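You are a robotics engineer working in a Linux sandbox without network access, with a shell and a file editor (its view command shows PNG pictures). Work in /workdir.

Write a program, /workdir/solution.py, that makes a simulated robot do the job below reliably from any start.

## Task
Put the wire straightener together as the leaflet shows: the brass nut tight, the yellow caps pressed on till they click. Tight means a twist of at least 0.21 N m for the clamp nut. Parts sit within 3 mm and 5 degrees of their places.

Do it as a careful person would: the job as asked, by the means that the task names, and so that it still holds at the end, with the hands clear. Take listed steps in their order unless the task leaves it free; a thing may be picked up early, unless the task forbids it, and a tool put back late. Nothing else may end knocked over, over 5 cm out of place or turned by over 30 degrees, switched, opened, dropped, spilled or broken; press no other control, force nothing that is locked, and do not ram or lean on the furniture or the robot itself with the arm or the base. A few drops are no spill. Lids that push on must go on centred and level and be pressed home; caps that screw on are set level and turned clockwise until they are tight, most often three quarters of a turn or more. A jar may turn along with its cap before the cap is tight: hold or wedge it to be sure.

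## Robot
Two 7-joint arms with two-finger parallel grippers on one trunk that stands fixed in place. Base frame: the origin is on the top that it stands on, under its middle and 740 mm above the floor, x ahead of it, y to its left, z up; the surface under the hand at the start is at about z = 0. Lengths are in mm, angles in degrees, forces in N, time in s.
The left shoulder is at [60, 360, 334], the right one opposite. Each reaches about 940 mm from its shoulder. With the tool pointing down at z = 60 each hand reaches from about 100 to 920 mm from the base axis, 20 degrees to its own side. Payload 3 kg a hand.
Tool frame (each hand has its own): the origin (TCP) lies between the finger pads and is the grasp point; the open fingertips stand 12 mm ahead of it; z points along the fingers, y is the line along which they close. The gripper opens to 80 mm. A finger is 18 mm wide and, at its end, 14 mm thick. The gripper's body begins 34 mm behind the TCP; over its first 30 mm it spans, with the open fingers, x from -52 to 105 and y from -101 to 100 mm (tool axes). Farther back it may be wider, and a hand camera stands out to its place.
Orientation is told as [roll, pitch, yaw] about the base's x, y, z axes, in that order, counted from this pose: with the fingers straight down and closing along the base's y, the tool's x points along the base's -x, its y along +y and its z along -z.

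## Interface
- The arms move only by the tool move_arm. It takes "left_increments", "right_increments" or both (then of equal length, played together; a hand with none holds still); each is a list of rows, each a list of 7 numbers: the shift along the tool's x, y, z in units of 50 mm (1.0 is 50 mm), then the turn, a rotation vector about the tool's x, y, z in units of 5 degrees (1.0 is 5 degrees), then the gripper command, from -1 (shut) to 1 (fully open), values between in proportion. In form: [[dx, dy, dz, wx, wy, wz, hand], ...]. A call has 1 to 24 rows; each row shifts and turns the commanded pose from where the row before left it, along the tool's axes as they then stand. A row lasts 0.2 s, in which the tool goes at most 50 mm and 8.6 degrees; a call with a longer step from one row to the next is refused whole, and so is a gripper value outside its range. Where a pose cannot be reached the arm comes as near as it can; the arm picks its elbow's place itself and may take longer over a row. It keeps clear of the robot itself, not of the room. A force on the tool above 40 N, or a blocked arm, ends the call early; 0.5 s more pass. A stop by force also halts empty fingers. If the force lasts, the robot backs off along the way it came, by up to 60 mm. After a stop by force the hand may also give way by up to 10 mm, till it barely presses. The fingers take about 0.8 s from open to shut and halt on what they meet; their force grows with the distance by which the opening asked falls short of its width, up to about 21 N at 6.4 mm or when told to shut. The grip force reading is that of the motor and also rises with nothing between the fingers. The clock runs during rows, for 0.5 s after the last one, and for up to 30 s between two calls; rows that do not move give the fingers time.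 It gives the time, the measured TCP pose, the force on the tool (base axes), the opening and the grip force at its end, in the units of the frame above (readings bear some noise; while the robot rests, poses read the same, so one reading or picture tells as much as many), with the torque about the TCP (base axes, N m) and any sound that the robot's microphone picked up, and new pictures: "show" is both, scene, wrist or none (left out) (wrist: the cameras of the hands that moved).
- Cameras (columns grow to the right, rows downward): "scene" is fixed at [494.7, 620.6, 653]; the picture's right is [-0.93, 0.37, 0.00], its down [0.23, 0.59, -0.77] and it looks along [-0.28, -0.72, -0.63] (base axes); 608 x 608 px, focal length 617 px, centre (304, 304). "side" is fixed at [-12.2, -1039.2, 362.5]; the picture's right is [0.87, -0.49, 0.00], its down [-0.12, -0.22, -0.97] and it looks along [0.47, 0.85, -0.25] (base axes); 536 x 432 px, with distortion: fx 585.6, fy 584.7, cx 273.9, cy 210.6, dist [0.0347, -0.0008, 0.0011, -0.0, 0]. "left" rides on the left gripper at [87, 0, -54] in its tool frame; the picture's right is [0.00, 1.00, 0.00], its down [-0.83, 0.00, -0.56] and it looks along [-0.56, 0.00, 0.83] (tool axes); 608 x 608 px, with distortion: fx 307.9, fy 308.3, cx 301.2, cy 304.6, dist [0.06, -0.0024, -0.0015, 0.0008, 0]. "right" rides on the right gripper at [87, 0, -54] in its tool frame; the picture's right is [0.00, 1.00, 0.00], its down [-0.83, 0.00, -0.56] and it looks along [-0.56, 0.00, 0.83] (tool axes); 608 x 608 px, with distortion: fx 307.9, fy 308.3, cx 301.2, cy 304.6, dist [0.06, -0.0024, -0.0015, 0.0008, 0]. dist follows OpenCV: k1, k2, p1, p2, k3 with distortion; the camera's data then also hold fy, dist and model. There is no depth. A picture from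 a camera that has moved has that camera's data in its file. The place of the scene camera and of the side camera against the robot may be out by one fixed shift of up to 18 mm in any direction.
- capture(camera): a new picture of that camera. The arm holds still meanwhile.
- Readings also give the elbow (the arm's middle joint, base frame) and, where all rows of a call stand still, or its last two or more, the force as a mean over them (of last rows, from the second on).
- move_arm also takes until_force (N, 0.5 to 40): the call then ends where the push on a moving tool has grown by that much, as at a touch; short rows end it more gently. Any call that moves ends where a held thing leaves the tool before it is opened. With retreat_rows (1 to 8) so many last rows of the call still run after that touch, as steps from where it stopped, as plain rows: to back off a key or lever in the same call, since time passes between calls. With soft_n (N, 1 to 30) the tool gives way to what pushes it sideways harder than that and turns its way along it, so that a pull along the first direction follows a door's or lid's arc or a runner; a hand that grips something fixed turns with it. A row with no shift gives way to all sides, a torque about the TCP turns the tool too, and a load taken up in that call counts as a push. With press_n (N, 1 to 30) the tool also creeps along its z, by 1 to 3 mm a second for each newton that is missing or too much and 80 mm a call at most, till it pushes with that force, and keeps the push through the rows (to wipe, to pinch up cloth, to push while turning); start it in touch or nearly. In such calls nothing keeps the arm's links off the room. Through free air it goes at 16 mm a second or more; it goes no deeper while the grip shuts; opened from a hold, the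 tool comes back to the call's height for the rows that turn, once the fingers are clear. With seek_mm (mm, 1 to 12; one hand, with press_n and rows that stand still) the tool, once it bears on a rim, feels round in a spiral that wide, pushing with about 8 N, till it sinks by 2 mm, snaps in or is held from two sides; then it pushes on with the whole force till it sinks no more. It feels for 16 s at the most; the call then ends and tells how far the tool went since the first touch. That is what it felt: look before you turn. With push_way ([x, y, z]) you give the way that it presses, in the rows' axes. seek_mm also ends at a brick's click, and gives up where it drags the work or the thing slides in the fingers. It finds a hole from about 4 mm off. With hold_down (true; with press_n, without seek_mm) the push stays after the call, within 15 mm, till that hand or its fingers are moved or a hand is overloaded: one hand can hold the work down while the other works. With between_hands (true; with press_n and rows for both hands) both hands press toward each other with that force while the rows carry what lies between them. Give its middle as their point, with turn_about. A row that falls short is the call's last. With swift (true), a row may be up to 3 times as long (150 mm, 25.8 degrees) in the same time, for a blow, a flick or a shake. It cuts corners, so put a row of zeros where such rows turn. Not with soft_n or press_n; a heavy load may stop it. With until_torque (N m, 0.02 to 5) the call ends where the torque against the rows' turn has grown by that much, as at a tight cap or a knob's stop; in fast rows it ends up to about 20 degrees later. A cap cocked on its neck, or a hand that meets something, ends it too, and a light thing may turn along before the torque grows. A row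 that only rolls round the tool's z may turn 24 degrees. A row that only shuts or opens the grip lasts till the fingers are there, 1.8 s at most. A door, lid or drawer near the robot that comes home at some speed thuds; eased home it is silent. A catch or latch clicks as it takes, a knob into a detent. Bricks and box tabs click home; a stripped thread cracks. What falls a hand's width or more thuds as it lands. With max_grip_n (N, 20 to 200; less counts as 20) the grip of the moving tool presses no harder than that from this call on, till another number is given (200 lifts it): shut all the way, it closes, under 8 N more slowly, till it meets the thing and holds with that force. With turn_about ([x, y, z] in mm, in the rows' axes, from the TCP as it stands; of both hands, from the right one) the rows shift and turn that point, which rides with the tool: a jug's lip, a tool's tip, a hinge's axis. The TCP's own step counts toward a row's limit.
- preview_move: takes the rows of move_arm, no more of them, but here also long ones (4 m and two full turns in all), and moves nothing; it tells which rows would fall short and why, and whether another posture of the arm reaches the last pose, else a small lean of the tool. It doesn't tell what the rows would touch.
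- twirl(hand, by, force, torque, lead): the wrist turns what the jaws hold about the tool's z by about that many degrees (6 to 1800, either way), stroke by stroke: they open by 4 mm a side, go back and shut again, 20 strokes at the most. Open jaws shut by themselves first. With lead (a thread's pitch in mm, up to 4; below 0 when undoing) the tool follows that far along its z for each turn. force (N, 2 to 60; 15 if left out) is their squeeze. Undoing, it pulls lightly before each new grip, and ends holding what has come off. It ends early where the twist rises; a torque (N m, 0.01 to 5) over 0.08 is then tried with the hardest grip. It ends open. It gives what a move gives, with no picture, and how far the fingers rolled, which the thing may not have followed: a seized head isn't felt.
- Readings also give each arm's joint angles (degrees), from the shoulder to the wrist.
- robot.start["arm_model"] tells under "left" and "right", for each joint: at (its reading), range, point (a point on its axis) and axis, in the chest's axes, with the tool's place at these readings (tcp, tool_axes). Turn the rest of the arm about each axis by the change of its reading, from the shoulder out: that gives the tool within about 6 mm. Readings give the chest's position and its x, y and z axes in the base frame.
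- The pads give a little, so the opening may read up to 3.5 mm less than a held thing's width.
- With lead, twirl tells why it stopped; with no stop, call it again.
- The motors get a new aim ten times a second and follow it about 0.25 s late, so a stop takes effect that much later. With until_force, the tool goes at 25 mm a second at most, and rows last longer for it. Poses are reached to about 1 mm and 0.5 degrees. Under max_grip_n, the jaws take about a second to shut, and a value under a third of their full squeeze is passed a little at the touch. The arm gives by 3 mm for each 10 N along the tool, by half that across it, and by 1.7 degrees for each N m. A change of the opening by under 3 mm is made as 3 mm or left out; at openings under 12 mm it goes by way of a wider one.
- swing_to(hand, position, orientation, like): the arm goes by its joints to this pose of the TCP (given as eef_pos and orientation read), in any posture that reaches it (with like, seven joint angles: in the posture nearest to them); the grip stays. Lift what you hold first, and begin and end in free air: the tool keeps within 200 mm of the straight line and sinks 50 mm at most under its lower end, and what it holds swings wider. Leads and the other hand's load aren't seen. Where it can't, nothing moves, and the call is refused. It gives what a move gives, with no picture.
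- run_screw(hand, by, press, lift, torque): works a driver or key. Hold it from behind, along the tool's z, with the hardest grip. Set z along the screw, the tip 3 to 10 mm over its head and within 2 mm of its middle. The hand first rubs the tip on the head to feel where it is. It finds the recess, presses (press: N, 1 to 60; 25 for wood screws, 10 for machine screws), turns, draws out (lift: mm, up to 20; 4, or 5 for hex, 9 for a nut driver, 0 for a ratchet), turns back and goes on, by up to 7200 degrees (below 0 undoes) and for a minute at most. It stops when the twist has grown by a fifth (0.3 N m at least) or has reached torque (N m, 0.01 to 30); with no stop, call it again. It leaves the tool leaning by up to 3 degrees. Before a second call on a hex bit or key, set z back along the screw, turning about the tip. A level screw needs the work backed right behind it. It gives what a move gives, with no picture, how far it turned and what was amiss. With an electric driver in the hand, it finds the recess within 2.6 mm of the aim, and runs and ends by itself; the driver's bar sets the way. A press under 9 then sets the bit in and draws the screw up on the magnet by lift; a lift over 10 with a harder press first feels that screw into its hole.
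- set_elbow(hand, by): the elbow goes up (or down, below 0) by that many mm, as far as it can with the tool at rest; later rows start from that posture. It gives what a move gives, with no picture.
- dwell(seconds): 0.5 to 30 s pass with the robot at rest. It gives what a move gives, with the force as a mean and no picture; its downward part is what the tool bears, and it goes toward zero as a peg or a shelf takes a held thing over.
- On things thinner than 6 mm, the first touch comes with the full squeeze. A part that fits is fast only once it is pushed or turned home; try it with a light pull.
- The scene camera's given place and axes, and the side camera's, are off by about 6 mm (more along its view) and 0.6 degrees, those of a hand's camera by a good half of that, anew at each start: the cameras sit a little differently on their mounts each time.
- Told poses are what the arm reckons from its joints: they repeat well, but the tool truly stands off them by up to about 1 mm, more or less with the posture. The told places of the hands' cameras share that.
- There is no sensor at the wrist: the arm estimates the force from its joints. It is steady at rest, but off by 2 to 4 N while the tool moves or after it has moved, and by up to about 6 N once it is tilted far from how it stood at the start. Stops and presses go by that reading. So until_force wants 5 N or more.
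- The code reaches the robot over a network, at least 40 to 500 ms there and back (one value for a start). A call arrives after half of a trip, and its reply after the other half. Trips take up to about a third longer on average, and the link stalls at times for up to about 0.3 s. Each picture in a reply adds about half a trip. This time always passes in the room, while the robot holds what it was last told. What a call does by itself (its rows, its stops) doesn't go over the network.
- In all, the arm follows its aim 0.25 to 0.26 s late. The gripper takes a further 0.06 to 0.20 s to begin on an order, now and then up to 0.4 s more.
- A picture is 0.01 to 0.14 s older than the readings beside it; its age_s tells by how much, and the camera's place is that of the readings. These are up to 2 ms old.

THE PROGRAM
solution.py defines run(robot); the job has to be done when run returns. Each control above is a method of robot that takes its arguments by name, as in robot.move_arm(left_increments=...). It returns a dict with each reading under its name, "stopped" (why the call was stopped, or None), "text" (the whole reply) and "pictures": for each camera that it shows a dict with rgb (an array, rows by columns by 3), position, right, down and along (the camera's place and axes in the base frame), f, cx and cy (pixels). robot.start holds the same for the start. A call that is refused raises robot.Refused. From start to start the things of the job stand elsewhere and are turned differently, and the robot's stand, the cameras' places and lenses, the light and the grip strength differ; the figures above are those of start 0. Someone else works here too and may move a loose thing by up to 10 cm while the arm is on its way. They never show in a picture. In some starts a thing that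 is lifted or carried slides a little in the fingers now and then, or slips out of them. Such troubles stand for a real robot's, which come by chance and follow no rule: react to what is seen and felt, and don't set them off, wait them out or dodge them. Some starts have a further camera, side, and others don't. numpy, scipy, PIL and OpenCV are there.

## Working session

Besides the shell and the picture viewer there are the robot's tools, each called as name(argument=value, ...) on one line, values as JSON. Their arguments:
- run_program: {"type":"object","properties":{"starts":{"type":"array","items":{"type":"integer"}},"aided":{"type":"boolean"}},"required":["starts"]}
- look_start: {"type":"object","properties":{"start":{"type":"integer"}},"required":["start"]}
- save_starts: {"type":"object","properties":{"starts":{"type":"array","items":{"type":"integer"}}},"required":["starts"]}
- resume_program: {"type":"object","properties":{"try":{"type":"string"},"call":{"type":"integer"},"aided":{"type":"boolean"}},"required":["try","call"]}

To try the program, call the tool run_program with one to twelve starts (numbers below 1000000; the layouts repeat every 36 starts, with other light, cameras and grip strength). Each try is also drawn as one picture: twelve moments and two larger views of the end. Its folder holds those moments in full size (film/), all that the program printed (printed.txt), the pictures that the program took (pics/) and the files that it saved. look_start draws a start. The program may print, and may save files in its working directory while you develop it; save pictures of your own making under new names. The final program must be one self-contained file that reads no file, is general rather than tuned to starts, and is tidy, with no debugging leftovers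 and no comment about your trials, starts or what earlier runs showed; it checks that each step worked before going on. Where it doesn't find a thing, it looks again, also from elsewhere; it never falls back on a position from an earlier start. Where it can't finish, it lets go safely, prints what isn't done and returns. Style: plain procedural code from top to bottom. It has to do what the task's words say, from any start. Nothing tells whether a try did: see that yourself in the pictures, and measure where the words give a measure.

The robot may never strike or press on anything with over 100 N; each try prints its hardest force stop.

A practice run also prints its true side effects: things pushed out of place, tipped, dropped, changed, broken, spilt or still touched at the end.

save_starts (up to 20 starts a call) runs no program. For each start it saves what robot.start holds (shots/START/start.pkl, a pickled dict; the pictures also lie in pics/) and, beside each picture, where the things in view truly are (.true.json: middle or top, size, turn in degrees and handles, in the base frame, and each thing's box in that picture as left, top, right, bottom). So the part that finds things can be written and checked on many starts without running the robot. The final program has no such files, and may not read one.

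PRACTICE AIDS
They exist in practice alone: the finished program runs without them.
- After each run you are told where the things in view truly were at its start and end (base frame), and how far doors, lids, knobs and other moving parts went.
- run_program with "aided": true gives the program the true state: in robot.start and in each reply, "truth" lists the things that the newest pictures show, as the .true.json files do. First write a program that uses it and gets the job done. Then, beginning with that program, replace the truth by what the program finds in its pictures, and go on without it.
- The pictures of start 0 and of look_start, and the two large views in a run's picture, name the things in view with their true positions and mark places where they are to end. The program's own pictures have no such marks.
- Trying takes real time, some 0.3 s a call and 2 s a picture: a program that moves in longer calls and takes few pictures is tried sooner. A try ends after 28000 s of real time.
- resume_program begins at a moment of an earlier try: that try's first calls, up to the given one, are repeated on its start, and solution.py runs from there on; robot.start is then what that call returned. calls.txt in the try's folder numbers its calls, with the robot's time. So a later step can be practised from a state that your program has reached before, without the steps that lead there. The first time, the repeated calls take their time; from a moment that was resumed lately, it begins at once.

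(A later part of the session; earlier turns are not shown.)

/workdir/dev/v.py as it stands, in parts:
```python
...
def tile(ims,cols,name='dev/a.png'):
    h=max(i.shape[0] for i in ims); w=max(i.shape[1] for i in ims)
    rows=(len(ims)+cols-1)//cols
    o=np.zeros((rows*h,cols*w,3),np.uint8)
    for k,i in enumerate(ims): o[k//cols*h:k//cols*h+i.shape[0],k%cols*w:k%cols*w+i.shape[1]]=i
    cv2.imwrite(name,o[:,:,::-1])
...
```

```bash
cd /workdir; ls; ls src dev runs; cat src/10_head.py
```

```text
__pycache__
dev
pics
runs
shots
solution.py
src
start0
dev:
a.png
b.png
build.py
c.png
cam0.py
geo.pkl
geo.py
geo2.py
kin0.py
lay.pkl
lay.py
lib0.py
ov.py
ov0.png
ov1.png
ov2.png
prog.py
t1.py
v.py
wrap.py

runs:
003_start0
004_start0
005_start0
006_start0
007_start0
008_start0
009_start0
010_start0
011_start0
012_start0
012_start29
012_start6

src:
10_head.py
20_arm.py
90_run.py
"""Assembles the wire straightener in the leaflet's order.

Slide, clamp nut, three rollers on the plate, two on the slide, five caps, two wire guides.
Lengths are in mm and angles in degrees; a pose is a 4 x 4 matrix in the base frame.
"""
from types import SimpleNamespace

import cv2
import numpy as np
from scipy.ndimage import map_coordinates
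from scipy.optimize import least_squares
from scipy.spatial.distance import cdist
from scipy.spatial.transform import Rotation

HANDS = ("left", "right")
OTHER = {"left": "right", "right": "left"}
SIDE = {"left": 1.0, "right": -1.0}

# The plate's frame lies on the table under its middle, y along it, x toward the slide's pins.
PLATE_TOP = 14.0
PLATE_STUDS = [(-31.5, y) for y in (-64.0, 0.0, 64.0)]
SLIDE_STUDS = [(4.5, y) for y in (-32.0, 32.0)]
PINS = [(37.5, y) for y in (-42.0, 0.0, 42.0)]
SOCKETS = [(-13.5, y) for y in (-118.0, 118.0)]
BOLTS = [(x, y) for x in (-48.5, 48.5) for y in (-135.5, 135.5)]

# A part's frame lies in the middle of its underside.
HEIGHT = {"slide": 37.0, "nut": 36.0, "roller": 16.0, "cap": 15.0, "guide": 34.0}
COUNT = {"slide": 1, "nut": 1, "roller": 5, "cap": 5, "guide": 2}

LEAFLET_HALF_WIDTH, LEAFLET_DEPTH, LEAFLET_HEIGHT, LEAFLET_RUN = 210.0, 193.0, 265.0, 135.0

S = SimpleNamespace()


# ---------------------------------------------------------------- poses

def frame(x=0.0, y=0.0, z=0.0, yaw=0.0, pitch=0.0, roll=0.0):
    pose = np.eye(4)
    pose[:3, :3] = Rotation.from_euler("xyz", [roll, pitch, yaw], degrees=True).as_matrix()
    pose[:3, 3] = x, y, z
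    return pose


DOWN = frame(pitch=180)


def nudge(step):
    """The pose made of a shift and a rotation vector."""
    pose = np.eye(4)
    pose[:3, :3] = Rotation.from_rotvec(step[3:], degrees=True).as_matrix()
    pose[:3, 3] = step[:3]
    return pose


def step_between(a, b):
    """Shift and rotation vector that lead from a to b, in the axes of a."""
    d = np.linalg.inv(a) @ b
    return np.r_[d[:3, 3], Rotation.from_matrix(d[:3, :3]).as_rotvec(degrees=True)]


def apply(pose, points):
    return points @ pose[:3, :3].T + pose[:3, 3]


def raised(pose, by):
    return frame(z=by) @ pose


def yaw_of(pose):
    return np.degrees(np.arctan2(-pose[0, 1], pose[1, 1]))


def wrap(angle, period=360.0):
    return (angle + period / 2) % period - period / 2


def apart(a, b):
    return np.linalg.norm(a[:2, 3] - b[:2, 3])


def ring(x, y, z, radius, n=32):
    a = np.linspace(0, 2 * np.pi, n, endpoint=False)
    return np.c_[x + radius * np.cos(a), y + radius * np.sin(a), np.full(n, z)]


def grid(*axes):
    return np.stack(np.meshgrid(*axes, indexing="ij"), -1).reshape(-1, len(axes)).astype(float)
```

```bash
cd /workdir; cat src/20_arm.py; cat src/90_run.py; cat dev/t1.py; cat dev/build.py; cat dev/wrap.py
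```

```text
# ---------------------------------------------------------------- kinematics

def forward(hand, q):
    """Tool poses, joint points and joint axes for rows of joint angles."""
    model = S.model[hand]
    angle = np.radians(np.atleast_2d(q) - model["at"])
    turn = np.tile(np.eye(3), (len(angle), 1, 1))
    shift = np.tile(S.chest, (len(angle), 1))
    points, axes = [], []
    for j, (point, axis) in enumerate(zip(model["point"], model["axis"])):
        points.append(turn @ point + shift)
        axes.append(turn @ axis)
        k = np.cross(np.eye(3), axis / np.linalg.norm(axis))
        a = angle[:, j, None, None]
        turn = turn @ (np.eye(3) + np.sin(a) * k + (1 - np.cos(a)) * (k @ k))
        shift = points[-1] - turn @ point
    tool = np.tile(np.eye(4), (len(angle), 1, 1))
    tool[:, :3, :3] = turn @ model["tool_axes"].T
    tool[:, :3, 3] = turn @ model["tcp"] + shift
    return tool, np.stack(points, 1), np.stack(axes, 1)


def inverse(hand, q, goal, rounds=25, spare=4.0):
    """Moves each row of joint angles to the goal by least motion; tells which rows got there."""
    low, high = S.model[hand]["range"].T + [[spare], [-spare]]
    q = np.clip(np.atleast_2d(q), low, high)
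    for _ in range(rounds + 1):
        tool, points, axes = forward(hand, q)
        turn = goal[..., :3, :3] @ tool[:, :3, :3].transpose(0, 2, 1)
        error = np.c_[(goal[..., :3, 3] - tool[:, :3, 3]) / 300, Rotation.from_matrix(turn).as_rotvec()]
        there = np.abs(error).max(1) < 1e-3
        if there.all():
            break
        columns = np.concatenate([np.cross(axes, tool[:, None, :3, 3] - points) / 300, axes], 2)
        for _ in range(2):
            square = columns.transpose(0, 2, 1) @ columns + 2e-4 * np.eye(6)
            step = np.degrees(columns @ np.linalg.solve(square, error[..., None]))[..., 0]
            stuck = ((q <= low) & (step < 0)) | ((q >= high) & (step > 0))
            columns = columns * ~stuck[..., None]
        q = np.clip(q + step / np.maximum(1, np.abs(step).max(1, keepdims=True) / 20), low, high)
    return q, there


def awkwardness(hand, q):
    """Grows near the joints' ends and with a swung elbow or a flipped wrist."""
    low, high = S.model[hand]["range"].T
    cramped = np.maximum(0, 22 - np.minimum(q - low, high - q))
    swung = np.abs(np.sin(np.radians(q[:, 1])) * np.sin(np.radians(q[:, 2])))
    return (cramped ** 2).sum(1) / 10 + 40 * swung + 0.05 * np.abs(q[:, 2]) + 0.15 * np.abs(q[:, 4])


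def postures(hand, goal):
    """Distinct joint angles that put the tool at the goal, the easiest first."""
    x, y = goal[:2, 3] - S.model[hand]["point"][0][:2]
    bearing = -SIDE[hand] * np.degrees(np.arctan2(y, x))
    seeds = [[0, 10, 0, 130, 0, 55], [0, 50, 0, 70, 0, 60]]
    for s in (1, -1):
        seeds += [[0, 20, 10 * s, 157, 145 * s, -8], [-20 * s, 20, 35 * s, 158, 145 * s, -15],
                  [0, 20, 12 * s, 160, 100 * s, -5], [-35 * s, 35, 45 * s, 130, -25 * s, 50],
                  [-55 * s, 55, 65 * s, 150, -60 * s, 45]]
    q = np.c_[seeds, np.zeros(len(seeds))]
    q[:, 6] = wrap(bearing + SIDE[hand] * yaw_of(goal) - q[:, 4] + 45) - 45
    q[:, 0] += bearing
    q, there = inverse(hand, q, goal)
    q = q[there]
    kept = []
    for row in q[np.argsort(awkwardness(hand, q))]:
        if all(np.abs(row - k).max() > 12 for k in kept):
            kept.append(row)
    return kept


# ---------------------------------------------------------------- clearance

def hand_balls(opening):
    """The hand as balls (x, y, z, radius) in the tool frame."""
    half = opening / 2
    balls = [grid([-14, 0, 14], np.linspace(-95, 95, 18), [-44], [8]),
             grid([0], np.linspace(-80, 80, 7), [-64, -95], [24]),
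             grid([-44], [-9, 9], [-58, -76], [10]),
             grid([0], [0], [-125, -165, -205, -250], [47]),
             [[0, -66, -138, 30], [65, 0, -79, 9], [48, 0, -87, 9]]]
    for s in (1, -1):
        balls += [grid([-6, 0, 6], [s * (half + 3), s * (half + 11)], [9, 2, -6], [3]),
                  grid([-4, 4], [s * (half + 14)], [-17], [7]), grid([-4, 4], [s * (half + 19)], [-29], [7]),
                  [[92, 9 * s, -60, 8], [100, 9 * s, -72, 8], [83, 9 * s, -66, 8]]]
    return np.vstack(balls)


def link_balls(points, axes):
    """Balls round the shoulder and upper arm, and round the elbow, forearm and wrist."""
    def ball(centre, radius):
        return np.c_[centre, np.full(len(centre), radius)]

    shoulder, elbow, wrist = points[:, 1], points[:, 3], points[:, 4]
    upper = [ball(shoulder + k * axes[:, 1], 62) for k in (-70, 0, 70)]
    upper += [ball(shoulder + t * (points[:, 2] - shoulder), 66) for t in (0.25, 0.5, 0.75)]
    back = axes[:, 4] * np.sign(((elbow - wrist) * axes[:, 4]).sum(1, keepdims=True))
    lower = [ball(elbow + k * axes[:, 3], 62) for k in (-52, 52)]
    lower += [ball(wrist + k * back, 60) for k in (310, 250, 200)]
    lower += [ball(wrist + k * back + aside * axes[:, 5], radius)
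              for k, aside, radius in ((140, 55, 48), (75, 78, 44), (0, 78, 52), (0, 8, 52))]
    return np.stack(upper, 1), np.stack(lower, 1)


def block(pose, x, y, half_x, half_y, radius, top):
    """An upright solid on the table: a rectangle widened by a radius."""
    return np.r_[apply(pose, np.array([x, y, 0.0]))[:2], yaw_of(pose), half_x, half_y, radius, pose[2, 3] + top]


def part_blocks(part):
    pose = part.pose
    if part.kind == "slide":
        return [block(pose, 0, 0, 29, 56, 0, 12.5)] + [block(pose, -17, y, 0, 0, 5, 37) for y in (-32, 32)]
    if part.kind == "guide":
        return [block(pose, 0, 0, 8, 14, 0, 34)]
    return [block(pose, 0, 0, 0, 0, {"nut": 16, "roller": 20, "cap": 11}[part.kind], HEIGHT[part.kind])]


def obstacles(but=None):
    """Everything low that stands on the table."""
    blocks = [block(np.eye(4), 0, 0, 0, 0, 50, 60), block(np.eye(4), -25, 0, 90, 22, 3, 110)]
    if S.plate is not None:
        blocks += [block(S.plate, 0, 0, 62.5, 150, 0, PLATE_TOP)]
        blocks += [block(S.plate, x, y, 0, 0, r, top) for x, y in PLATE_STUDS for r, top in ((5, 53), (10, 28))]
        blocks += [block(S.plate, x, y, 0, 0, 4, 40) for x, y in PINS]
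        blocks += [block(S.plate, x, y, 19.5, 13.5, 0, 28) for x, y in SOCKETS]
        blocks += [block(S.plate, x, y, 0, 0, 8, 22) for x, y in BOLTS]
    for part in S.loose + S.fitted:
        if part is not but:
            blocks += part_blocks(part)
    return np.array(blocks)


def gap_to_blocks(balls, blocks):
    gap = np.inf
    balls = balls[balls[:, 2] - balls[:, 3] < blocks[:, 6].max() + 30]
    for x, y, yaw, half_x, half_y, radius, top in blocks:
        near = balls[np.hypot(balls[:, 0] - x, balls[:, 1] - y) - balls[:, 3] < half_x + half_y + radius + 30]
        if len(near):
            local = np.abs((near[:, :2] - [x, y]) @ frame(yaw=yaw)[:2, :2]) - [half_x, half_y]
            beside = np.linalg.norm(np.maximum(local, 0), axis=1) - radius
            outside = np.hypot(np.maximum(beside, 0), np.maximum(near[:, 2] - top, 0))
            gap = min(gap, (outside - near[:, 3]).min())
    return gap


def gap_to_leaflet(balls):
    """Until the leaflet is found, all that is lower than its top counts as taken."""
    if S.leaflet is None:
        return (balls[:, 2] - balls[:, 3] - LEAFLET_HEIGHT)[balls[:, 0] + balls[:, 3] > 380].min(initial=np.inf)
    x, y, z = apply(np.linalg.inv(S.leaflet), balls[:, :3]).T
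    before = (z * LEAFLET_RUN - x * LEAFLET_HEIGHT) / np.hypot(LEAFLET_RUN, LEAFLET_HEIGHT)
    profile = np.max([before, z - LEAFLET_HEIGHT, x - LEAFLET_DEPTH], 0)
    outside = np.hypot(np.maximum(profile, 0), np.maximum(np.abs(y) - LEAFLET_HALF_WIDTH, 0))
    return (outside - balls[:, 3]).min()


def gap_to_trunk(balls):
    """To the zones that the robot keeps free round the feet of its arms and its mast."""
    feet = [block(np.eye(4), *S.model[h]["point"][0][:2], 0, 0, radius, top)
            for h in HANDS for radius, top in ((103, 190), (90, 330))]
    mast = np.hypot(balls[:, 0] + 0.11 * np.maximum(balls[:, 2] - 60, 0), balls[:, 1]) - 28 - balls[:, 3]
    return min(gap_to_blocks(balls, np.array(feet)), mast.min())


def place_balls(tools, balls):
    centres = balls[:, :3] @ tools[:, :3, :3].transpose(0, 2, 1) + tools[:, None, :3, 3]
    return np.c_[centres.reshape(-1, 3), np.tile(balls[:, 3], len(tools))]


def balls_room(balls, blocks, keep):
    """How much more than the wanted distance the balls keep from everything but the other arm."""
    table = (balls[:, 2] - balls[:, 3]).min()
    return min(gap_to_blocks(balls, blocks) - keep, table - keep + 0.5,
               gap_to_leaflet(balls) - keep - 5, gap_to_trunk(balls))


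def arm_room(hand, q, balls, blocks, keep):
    """The same for a whole arm at rows of joint angles, the other arm included."""
    tools, points, axes = forward(hand, q)
    upper, lower = (b.reshape(-1, 4) for b in link_balls(points, axes))
    room = balls_room(np.vstack([lower, place_balls(tools, balls)]), blocks, keep)
    mine = np.vstack([upper, lower, place_balls(tools, balls[balls[:, 3] > 7])])
    theirs = whole_arm(OTHER[hand])
    between = cdist(mine[:, :3], theirs[:, :3]) - mine[:, 3:] - theirs[:, 3]
    return min(room, between.min() - 20)


def whole_arm(hand):
    tools, points, axes = forward(hand, joints(hand))
    balls = hand_balls(80)
    return np.vstack([b[0] for b in link_balls(points, axes)] + [place_balls(tools, balls[balls[:, 3] > 8])])


# ---------------------------------------------------------------- moving

PARKED = np.array([10.0, -45, 0, 115, 0, 110, -20])


def joints(hand):
    return np.array(S.reading[hand + "_joint angles"], float)


def tool_pose(hand):
    roll, pitch, yaw = S.reading[hand + "_orientation"]
    return frame(*S.reading[hand + "_eef_pos"], yaw, pitch, roll) @ DOWN


def width(hand):
    return S.reading[hand + "_gripper_width"]


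def rows_for(hand, goal, stride):
    step = step_between(tool_pose(hand), goal)
    n = int(max(1, np.ceil(np.linalg.norm(step[:3]) / stride), np.ceil(np.linalg.norm(step[3:]) / 6)))
    turns = [Rotation.from_rotvec(step[3:] * i / n, degrees=True) for i in range(n)]
    return [np.r_[t.inv().apply(step[:3]) / n / 50, step[3:] / n / 5] for t in turns]


def play(hand, rows, **options):
    """Runs rows of shifts and turns with the present grip; returns why they stopped early, if so."""
    rows = [[float(v) for v in row] + [float(S.opening[hand] / 40 - 1)] for row in rows]
    for i in range(0, len(rows), 24):
        S.reading = S.robot.move_arm(**{hand + "_increments": rows[i:i + 24]}, **options)
        if S.reading["stopped"]:
            break
    return S.reading["stopped"]


def move(hand, goal, stride=20.0, **options):
    return play(hand, rows_for(hand, goal, stride), **options)


def set_jaws(hand, opening):
    if opening != S.opening[hand]:
        S.opening[hand] = opening
        play(hand, np.zeros((2, 6)))


def level_leg(hand, a, b):
    """Waypoints from one posture to another that keep the tool's height and lean in between."""
    t = np.linspace(0, 1, int(np.abs(b - a).max() / 30) + 2)[1:, None]
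    q = a + t * (b - a)
    if len(q) > 1:
        ends = forward(hand, [a, b])[0]
        goals = forward(hand, q[:-1])[0]
        between = ends[0, :3, 2:] + t[:-1, None] * (ends[1, :3, 2:] - ends[0, :3, 2:])
        axis = between[:, :, 0] / np.linalg.norm(between[:, :, 0], axis=1, keepdims=True)
        goals[:, :3, :3] = Rotation.from_rotvec(np.cross(goals[:, :3, 2], axis)).as_matrix() @ goals[:, :3, :3]
        goals[:, 2, 3] = between[:, 2, 1]
        q[:-1] = inverse(hand, q[:-1], goals, rounds=5)[0]
    return q


def densely(path):
    return np.vstack([np.linspace(a, b, int(np.abs(b - a).max() / 2) + 2) for a, b in zip(path, path[1:])])


def stopover(hand, q, rise, spread):
    """A posture near q, higher and shifted at random, with the tool pointing down."""
    tool = forward(hand, q)[0][0]
    x, y = tool[:2, 3] + S.random.normal(0, spread, 2)
    goal = frame(x, y, tool[2, 3] + rise, yaw_of(tool) + S.random.normal(0, spread / 3)) @ DOWN
    return inverse(hand, q + S.random.normal(0, spread / 8, 7), goal, rounds=8)[0][0]


def find_route(hand, start, end, balls, tries=80):
    """Clear waypoints between two postures: direct if possible, else by stopovers."""
    blocks = obstacles()
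    slack = min(0, arm_room(hand, start, balls, blocks, 8) - 0.5)
    for attempt in range(tries):
        reach = min(1, attempt / 30)
        shares = [[], [0.5], [0.0, 1.0]][attempt] if attempt < 3 else np.sort(S.random.random(attempt % 2 + 1))
        stops = [stopover(hand, start + s * (end - start), 20 + 150 * reach * S.random.random(), 110 * reach)
                 for s in shares]
        if stops and arm_room(hand, np.array(stops), balls, blocks, 8) < 0:
            continue
        corners = [start, *stops, end]
        path = np.vstack([start] + [level_leg(hand, a, b) for a, b in zip(corners, corners[1:])])
        if arm_room(hand, densely(path), balls, blocks, 8) >= slack:
            return path[1:]
    return None


def swing(hand, q):
    tool = forward(hand, q)[0][0]
    angles = Rotation.from_matrix((tool @ DOWN)[:3, :3]).as_euler("xyz", degrees=True)
    try:
        S.reading = S.robot.swing_to(hand=hand, position=tool[:3, 3].tolist(), orientation=angles.tolist(),
                                     like=q.tolist())
    except S.robot.Refused:
        return "refused"
    return S.reading["stopped"]


def travel(hand, q, load=None):
    """Takes the arm to a posture by a clear route. A load is given as balls in the tool frame."""
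    balls = hand_balls(width(hand))
    if load is not None:
        balls = np.vstack([balls, load])
    for _ in range(3):
        if np.abs(joints(hand) - q).max() < 1:
            return True
        route = find_route(hand, joints(hand), q, balls)
        if route is None:
            return False
        stopped = next(filter(None, (swing(hand, waypoint) for waypoint in route)), None)
        if stopped != "refused":
            return not stopped
    return False


def park(hand):
    return np.abs(joints(hand) - PARKED).max() < 8 or travel(hand, PARKED)


def go_to(hand, goal):
    """Takes the empty hand to a pose in free air, with the other arm out of the way."""
    park(OTHER[hand])
    balls, blocks = hand_balls(width(hand)), obstacles()
    return any(arm_room(hand, q, balls, blocks, 10) >= 0 and travel(hand, q) for q in postures(hand, goal)[:3])


def begin(robot):
    S.robot, S.reading = robot, robot.start
    S.model = {h: {k: np.array(v) for k, v in robot.start["arm_model"][h].items()} for h in HANDS}
    S.chest = np.array(robot.start["chest position"], float)
    S.opening = {h: 80.0 for h in HANDS}
    S.random = np.random.default_rng(0)
    S.plate = S.leaflet = None
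    S.loose, S.fitted = [], []
def run(robot):
    begin(robot)
    for h in HANDS:
        t=tool_pose(h); move(h, raised(t, 400-t[2,3]), 40)
    for h in HANDS:
        s=SIDE[h]
        for x,y,z,yaw,lean in ((340,200,520,-15,10),(430,130,350,0,34),(430,450,350,0,34),(500,380,350,0,10)):
            if go_to(h, frame(x,s*y,z,s*yaw,lean)@DOWN): robot.capture(camera=h)
            else: print('no',h,x,y)
import sys,glob,re
src=''.join(open(f).read() for f in sorted(glob.glob('src/*.py')))
clean=''.join(l for l in src.splitlines(True) if not l.rstrip().endswith('#D'))
open('dev/prog.py','w').write(src+'\ndef _note(*a): pass\n')
if len(sys.argv)>1:
    extra=''.join(open(f).read() for f in sys.argv[2:])
    open('solution.py','w').write(src+'\n'+extra+open('dev/wrap.py').read())
else: open('solution.py','w').write(clean.rstrip()+'\n')
compile(open('solution.py').read(),'solution.py','exec')


import pickle as _pk, time as _tm, traceback as _tb
_run = run
_LOG = []
class _Spy:
    def __init__(s, r): s.r = r; s.start = r.start; s.Refused = r.Refused
    def __getattr__(s, name):
        def f(**kw):
            try: out = getattr(s.r, name)(**kw)
            except s.r.Refused as e:
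                _LOG.append((name, kw, 'REFUSED ' + str(e))); print('   refused', name, str(e)[:100]); raise
            rec = dict(out); rec['pictures'] = {c: {k: v for k, v in p.items() if k != 'rgb'} | {'png': cv2.imencode('.png', p['rgb'])[1]} for c, p in out['pictures'].items()}
            _LOG.append((name, kw, rec)); return out
        return f
def _note(*a): _LOG.append(('note', a, None))
def run(robot):
    t = _tm.time(); c = _tm.process_time()
    _LOG.append(('start', {}, {k: v for k, v in robot.start.items() if k != 'pictures'}))
    try: _run(_Spy(robot))
    finally:
        _pk.dump(_LOG, open('log.pkl', 'wb')); print('real %.0f s, cpu %.0f s' % (_tm.time() - t, _tm.process_time() - c))
```

```bash
cd /workdir; cat dev/v.py dev/cam0.py dev/geo.py; cat dev/geo2.py | head -80; ls runs/012_start0 runs/012_start0/pics; cat shots/0/pics/000_scene.true.json | head -60
```

```text
import pickle,numpy as np,cv2
def load(run): return pickle.load(open(f'runs/{run}/log.pkl','rb'))
def tile(ims,cols,name='dev/a.png'):
    h=max(i.shape[0] for i in ims); w=max(i.shape[1] for i in ims)
    rows=(len(ims)+cols-1)//cols
    o=np.zeros((rows*h,cols*w,3),np.uint8)
    for k,i in enumerate(ims): o[k//cols*h:k//cols*h+i.shape[0],k%cols*w:k%cols*w+i.shape[1]]=i
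    cv2.imwrite(name,o[:,:,::-1])
def crop(im,c,r,s):
    M=np.array([[s,0,s*(r-c[0])],[0,s,s*(r-c[1])]],float)
    return cv2.warpAffine(im,M,(int(2*r*s),int(2*r*s)),flags=cv2.INTER_CUBIC)
def bright(im,g=1.5): return np.clip(im*g,0,255).astype(np.uint8)
import numpy as np,cv2
from scipy.spatial.transform import Rotation as Rot
from scipy.optimize import least_squares
from scipy.ndimage import map_coordinates, gaussian_filter1d
def cam(p,fix=np.zeros(6)):
    A=np.array([p['right'],p['down'],p['along']]).T
    u,_,vt=np.linalg.svd(A);A=u@vt
    return p['position']+A@fix[:3], A@Rot.from_rotvec(np.radians(fix[3:])).as_matrix()
def proj(p,P,fix=np.zeros(6)):
    c,A=cam(p,fix); q=(P-c)@A; z=np.maximum(q[...,2],1); x=q[...,0]/z;y=q[...,1]/z
    k1,k2,p1,p2,k3=p.get('dist',np.zeros(5)); r=np.minimum(x*x+y*y,6); k=1+r*(k1+r*(k2+r*k3))
    return np.stack([p['f']*(x*k+2*p1*x*y+p2*(r+2*x*x))+p['cx'],p.get('fy',p['f'])*(y*k+p1*(r+2*y*y)+2*p2*x*y)+p['cy']],-1)-0.5
def ortho(p,x0,x1,y0,y1,z,s,fix=np.zeros(6)):
    Y,X=np.meshgrid(np.arange(y1,y0,-1/s),np.arange(x1,x0,-1/s))
    uv=proj(p,np.stack([X,Y,X*0+z],-1),fix).astype('f4')
    return cv2.remap(p['rgb'],uv[...,0],uv[...,1],cv2.INTER_CUBIC)
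import sys; sys.path.insert(0,'dev')
from v import *; from cam0 import *
def ring(x,y,z,r,n=24):
    a=np.arange(n)*2*np.pi/n; return np.c_[x+r*np.cos(a),y+r*np.sin(a),np.full(n,z)]
def rect(x,y,z,a,b): return np.array([[x-a,y-b,z],[x+a,y-b,z],[x+a,y+b,z],[x-a,y+b,z]],float)
def chan(p,w):
    return cv2.GaussianBlur(p['rgb'].astype('f4')@np.array(w,'f4'),(0,0),0.7)
FING=np.zeros((608,608),np.uint8); FING[395:,:195]=1;FING[395:,410:]=1;FING[580:]=1
def samples(uv,step=3):
    h=cv2.convexHull(uv.astype('f4'),returnPoints=False)[:,0]; a=h;b=np.roll(h,-1)
    d=uv[b]-uv[a]; l=np.linalg.norm(d,axis=1); c=np.r_[0,np.cumsum(l)]
    s=np.arange(step/2,c[-1],step); k=np.searchsorted(c,s)-1; t=(s-c[k])/l[k]
    n=np.c_[d[k,1],-d[k,0]]/l[k,None]
    ok=(l[k]<12)|(np.minimum(t,1-t)*l[k]>2.5)
    return a[k][ok],b[k][ok],t[ok],n[ok]
def edges(img,uv,n,reach,thr):
    o=np.arange(-reach-1,reach+1.01,.5); T=np.c_[-n[:,1],n[:,0]]
    pr=sum(map_coordinates(img,(uv[:,None]+o[None,:,None]*n[:,None]+k*T[:,None]).transpose(2,0,1)[::-1],order=1,mode='nearest') for k in(-1,0,1))/3
    g=pr[:,:-2]-pr[:,2:]; j=np.argmax(g[:,1:-1],1)+1; i=np.arange(len(j))
    a,b,c=g[i,j-1],g[i,j],g[i,j+1]; ok=(b>thr)&(b>=a)&(b>=c)
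    return uv+n*(o[j+1]+.25*(a-c)/np.minimum(a-2*b+c,-1e-6))[:,None],ok
def bundle(pics,shape,par,free,reaches,camfix=None,freecam=True,show=None):
    fix=np.zeros(6) if camfix is None else camfix.copy(); off=np.zeros((len(pics),6))
    def unpack(x):
        q=dict(par); q.update(zip(free,x)); return q,x[len(free):len(free)+6],x[len(free)+6:].reshape(-1,6)
    def world(q):
        R=Rot.from_euler('z',q['yaw'],degrees=True).as_matrix(); return [(V@R.T+[q['x'],q['y'],q['z']],w,thr) for V,w,thr in shape(q)]
    x=np.r_[[par[k] for k in free],fix,off.ravel()]; fix0=fix.copy(); x0=x.copy()
    for reach in reaches:
        q,fix,off=unpack(x); B=world(q); obs=[]; start=np.cumsum([0]+[len(b[0]) for b in B])
        for p,o in zip(pics,off):
            ob=[]
            for k,(V,w,thr) in enumerate(B):
                uv=proj(p,V,fix+o); 
                if np.abs(uv-304).max()>1500: continue
                a,b,t,n=samples(uv); P=V[a]*(1-t[:,None])+V[b]*t[:,None]; u=proj(p,P,fix+o)
                ok=(np.abs(u-304)<296).all(1); ok[ok]&=FING[u[ok,1].astype(int),u[ok,0].astype(int)]==0
                if not ok.any(): continue
                key=('c',tuple(w)); 
                if key not in p: p[key]=chan(p,w)
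                e,g=edges(p[key],u,n,reach,thr); ok&=g
                ob.append((a[ok]+start[k],b[ok]+start[k],t[ok],n[ok],e[ok],np.full(ok.sum(),k)))
            obs.append([np.concatenate(z) for z in zip(*ob)])
        def raw(x):
            q,fix,off=unpack(x); V=np.vstack([b[0] for b in world(q)])
            return np.concatenate([((proj(p,V[a]*(1-t[:,None])+V[b]*t[:,None],fix+o)-e)*n).sum(1) for p,o,(a,b,t,n,e,k) in zip(pics,off,obs)])
        for it in range(4):
            r=raw(x); W=1/np.sqrt(1+(r/(reach/5))**2)/2
            def res(x):
                q,fix,off=unpack(x); return np.r_[raw(x)*W,(fix-fix0)/np.array([3,3,3,.4,.4,.4])*(1 if freecam else 1e3),(off/np.array([.3,.3,.3,.05,.05,.05])).ravel(),(x-x0)[:len(free)]/20]
            x=least_squares(res,x,max_nfev=2).x
    q,fix,off=unpack(x); r=raw(x); K=np.concatenate([o[5] for o in obs])
    print({k:round(float(q[k]),2) for k in free}); print('fix',fix.round(2),'off sd',off.std(0).round(2),'med',np.median(np.abs(r)).round(2))
    print([(int((K==k).sum()),float(np.median(np.abs(r[K==k])).round(2))) for k in range(len(B))])
    ims=[]
    for i in show or []:
        s=2 if len(show)<3 else 4; p=pics[i]; im=cv2.resize(bright(p['rgb'],1.3),None,fx=s,fy=s,interpolation=cv2.INTER_CUBIC); U=[]
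        for V,w,thr in world(q):
            a,b,t,n=samples(proj(p,V,fix+off[i]),2); u=proj(p,V[a]*(1-t[:,None])+V[b]*t[:,None],fix+off[i]); U.append(u)
            for z in (u+.5)*s: cv2.circle(im,(int(z[0]),int(z[1])),1,(255,0,255),-1)
        U=np.vstack(U)*s; lo=np.maximum(U.min(0)-20,0).astype(int); hi=(U.max(0)+20).astype(int); ims.append(im[lo[1]:hi[1],lo[0]:hi[0]])
    return q,fix,ims
GR=(-1,1,0);ST=(1,0,0)
def plate(q):
    o=[(np.vstack([rect(0,0,q['h']-1,q['a'],q['b']),rect(0,0,q['h'],q['a']-1,q['b']-1),rect(0,0,0.5,q['a'],q['b'])]),GR,3)]
    for k in(-1,0,1): o+=[(ring(q['sx'],k*q['sy'],q['sz'],q['sr']),ST,8),(ring(q['sx'],k*q['sy'],q['cz'],q['cr']),ST,8)]
    for k in(-1,1): o+=[(ring(q['px'],k*q['py'],q['pz'],q['pr']),ST,8),(rect(q['gx'],k*q['gy'],q['gz'],q['ga'],q['gb']),ST,8)]
    for k in(-1,1):
        for j in(-1,1): o+=[(ring(j*q['bx'],k*q['by'],q['bz'],q['br']),ST,8)]
    o+=[(ring(q['tx'],0,q['tz'],q['tr']),ST,8)]
    return o
if __name__=='__main__':
    L=load('005_start0'); pics=[r['pictures'][h] for nm,h,r in L if nm in('base','near')]
    par=dict(x=326,y=-99,z=0,yaw=-.8,h=12,a=62,b=150,sx=-33,sy=64,sz=45,sr=5,cz=22,cr=9.5,px=36,py=42,pz=24,pr=4,gx=-15,gy=117,gz=26,ga=19.5,gb=13.5,bx=49,by=137,bz=13,br=8,tx=36,tz=28,tr=4)
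    q,fix,_=bundle(pics[:14:2],plate,par,['x','y','yaw'],[10,8])
    q,fix,ims=bundle(pics,plate,q,[k for k in par if k!='z'],[8,6,4,3,2],camfix=fix,show=[1,15])
    pickle.dump((q,fix),open('dev/geo.pkl','wb'))
    tile(ims,1)
import sys; sys.path.insert(0,'dev')
from geo import *
L=load('005_start0'); q,fix=pickle.load(open('dev/geo.pkl','rb'))
P=lambda *n:[r['pictures'][h] for nm,h,r in L if nm in n]
q.update(px=36.5,py=42,pz=29,pr=4,tx=36.5,tz=36,tr=4)
q,fix,i0=bundle(P('base')[::2]+P('near')[3:6],plate,q,['px','py','pz','pr','tx','tz','tr'],[4,3,2],camfix=fix,freecam=False,show=[8])
RD=(1,-1,0);BL=(-1,0,1);YE=(1,0,-1);DK=(-.33,-.33,-.33)
def slide(q):
    o=[(np.vstack([rect(0,0,q['h']-1,q['a'],q['b']),rect(0,0,q['h'],q['a']-1,q['b']-1),rect(0,0,0.5,q['a'],q['b'])]),RD,8)]
    for k in(-1,0,1): o+=[(ring(q['hx'],k*q['hy'],q['h'],q['hr'] if k else q['hr0']),(-1,0,0),8)]
    for k in(-1,1): o+=[(ring(q['sx'],k*q['sy'],q['sz'],q['sr']),(0,1,0),8)]
    return o
par=dict(x=430,y=-232,z=0,yaw=164,h=12,a=29,b=56,hx=14,hy=42,hr=4.7,hr0=4.7,sx=-17,sy=32,sz=35,sr=5)
s,_,i1=bundle(P('slide'),slide,par,[k for k in par if k!='z'],[12,8,5,3,2],camfix=fix,freecam=False,show=[0,2])
def roller(q): return [(ring(0,0,q['h'],q['r'],48),BL,8),(ring(0,0,q['h2'],q['r2']),RD[:0]+(1,0,-1),8),(ring(0,0,q['h3'],q['r3']),DK,8)]
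par=dict(x=331,y=87,z=0,yaw=0,h=15,r=16,h2=15.5,r2=8,h3=15,r3=5.3)
s,_,i2=bundle(P('roller'),roller,par,[k for k in par if k not in('z','yaw')],[8,5,3,2],camfix=fix,freecam=False,show=[0,1,2])
def cap(q): return [(np.vstack([ring(0,0,0.3,q['r'],48),ring(0,0,q['h']-1.5,q['r'],48),ring(0,0,q['h'],q['r']-1.5,48)]),YE,8)]
par=dict(x=255,y=-291,z=0,yaw=0,h=15,r=11)
s,_,i3=bundle(P('cap'),cap,par,[k for k in par if k not in('z','yaw')],[8,5,3,2],camfix=fix,freecam=False,show=[0,1,2])
def guide(q): return [(np.vstack([rect(0,0,0,q['a'],q['b']),rect(0,0,q['h'],q['a'],q['b'])]),DK,8)]
par=dict(x=416,y=129,z=0,yaw=-56,h=34,a=8,b=14)
s,_,i4=bundle(P('guide'),guide,par,[k for k in par if k not in('z',)],[8,5,3,2],camfix=fix,freecam=False,show=[0,1,2])
def nut(q): return [(np.vstack([ring(0,0,q['h0'],q['r'],48),ring(0,0,q['h']-1,q['r'],48)]),YE,8),(ring(0,0,q['h3'],q['r3']),DK,8),(np.vstack([ring(0,0,0.3,q['r0'],48),ring(0,0,18,q['r0'],48)]),YE,8)]
par=dict(x=539,y=-542,z=0,yaw=0,h=36,h0=18,r=15.2,r0=11,h3=35,r3=4.3)
s,_,i5=bundle(P('nut'),nut,par,[k for k in par if k not in('z','yaw')],[8,5,3,2],show=[0,2,3])
tile(i2+i3[:2]+i4[:2]+i5,5,'dev/b.png'); b=cv2.imread('dev/b.png')[:,:,::-1]
tile(i1,2,'dev/c.png'); c=cv2.imread('dev/c.png')[:,:,::-1]
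o=np.zeros((b.shape[0]+c.shape[0],max(b.shape[1],c.shape[1]),3),np.uint8); o[:b.shape[0],:b.shape[1]]=b; o[b.shape[0]:,:c.shape[1]]=c; tile([cv2.resize(o,None,fx=.7,fy=.7,interpolation=cv2.INTER_AREA)],1)
runs/012_start0:
calls.txt
film
film.png
log.pkl
pics
printed.txt
solution.py

runs/012_start0/pics:
000_left.json
000_left.png
000_right.json
000_right.png
000_scene.json
000_scene.png
000_side.json
000_side.png
008_left.json
008_left.png
011_left.json
011_left.png
015_left.json
015_left.png
017_left.json
017_left.png
023_right.json
023_right.png
027_right.json
027_right.png
031_right.json
031_right.png
033_right.json
033_right.png
{"time_s": 0.0, "things": [{"name": "roller slide", "centre": [430.0, -232.0, 19.0], "size": [112.0, 58.0, 37.0], "yaw": 74.0, "tilt": 0, "foot_top_z": [0.0, 37.0], "box": [134, 258, 175, 310]}, {"name": "grooved roller", "centre": [537.0, 161.0, 8.0], "size": [40.0, 40.0, 16.0], "yaw": 81.0, "tilt": 0, "foot_top_z": [0.0, 16.0], "box": [115, 478, 151, 515]}, {"name": "grooved roller", "centre": [331.0, 87.0, 8.0], "size": [40.0, 40.0, 16.0], "yaw": 162.0, "tilt": 0, "foot_top_z": [0.0, 16.0], "box": [261, 387, 291, 416]}, {"name": "grooved roller", "centre": [193.0, 83.0, 8.0], "size": [40.0, 40.0, 16.0], "yaw": 0.0, "tilt": 0, "foot_top_z": [0.0, 16.0], "box": [352, 358, 381, 385]}, {"name": "grooved roller", "centre": [422.0, -111.0, 8.0], "size": [40.0, 40.0, 16.0], "yaw": -137.0, "tilt": 0, "foot_top_z": [0.0, 16.0], "box": [162, 316, 190, 339]}, {"name": "grooved roller", "centre": [100.0, 224.0, 8.0], "size": [40.0, 40.0, 16.0], "yaw": 165.0, "tilt": 0, "foot_top_z": [0.0, 16.0], "box": [463, 409, 496, 440]}, {"name": "wire guide", "centre": [473.0, 61.0, 17.0], "size": [16.0, 28.0, 34.0], "yaw": 113.0, "tilt": 0, "foot_top_z": [0.0,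 34.0], "box": [153, 397, 181, 431]}, {"name": "wire guide", "centre": [416.0, 129.0, 17.0], "size": [16.0, 28.0, 34.0], "yaw": -56.0, "tilt": 0, "foot_top_z": [0.0, 34.0], "box": [211, 421, 236, 458]}, {"name": "clamp nut", "centre": [539.0, -542.0, 18.0], "size": [31.0, 31.0, 36.0], "yaw": 120.0, "tilt": 0, "foot_top_z": [0.0, 36.0], "box": [57, 191, 75, 214]}, {"name": "stud cap", "centre": [255.0, -291.0, 8.0], "size": [22.0, 22.0, 15.0], "yaw": 123.0, "tilt": 0, "foot_top_z": [0.0, 15.0], "box": [238, 237, 250, 250]}, {"name": "stud cap", "centre": [254.0, -469.0, 8.0], "size": [22.0, 22.0, 15.0], "yaw": -88.0, "tilt": 0, "foot_top_z": [0.0, 15.0], "box": [212, 192, 223, 203]}, {"name": "stud cap", "centre": [402.0, -352.0, 8.0], "size": [22.0, 22.0, 15.0], "yaw": -22.0, "tilt": 0, "foot_top_z": [0.0, 15.0], "box": [151, 237, 164, 250]}, {"name": "stud cap", "centre": [335.0, -403.0, 8.0], "size": [22.0, 22.0, 15.0], "yaw": 162.0, "tilt": 0, "foot_top_z": [0.0, 15.0], "box": [180, 216, 192, 228]}, {"name": "stud cap", "centre": [218.0, -191.0, 8.0], "size": [22.0, 22.0, 15.0], "yaw": 41.0, "tilt": 0, "foot_top_z": [0.0, 15.0], "box": [276, 263, 289, 276]}, {"name": "leaflet", "centre": [616.0, -140.0, 133.0], "size": [420.0, 193.0, 265.0], "yaw": -91.0, "tilt": 0, "foot_top_z": [0.0, 265.0], "box": [0, 178, 130, 478]}]}
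```

```bash
cd /workdir; cat > /tmp/a.py <<'E'
import sys; sys.path.insert(0,'dev')
from v import *
import glob
fs=sorted(glob.glob('runs/012_start29/pics/0*_left.png'))[1:]+sorted(glob.glob('runs/012_start29/pics/0*_right.png'))[1:]
ims=[cv2.resize(cv2.imread(f)[:,:,::-1],None,fx=.7,fy=.7,interpolation=cv2.INTER_AREA) for f in fs]
tile(ims,4)
E
python3 /tmp/a.py; cat runs/012_start29/calls.txt | tail -5
```

```text
27 32.5 s swing_to
28 34.1 s swing_to
29 34.2 s capture
30 36.5 s swing_to
31 36.5 s capture
```

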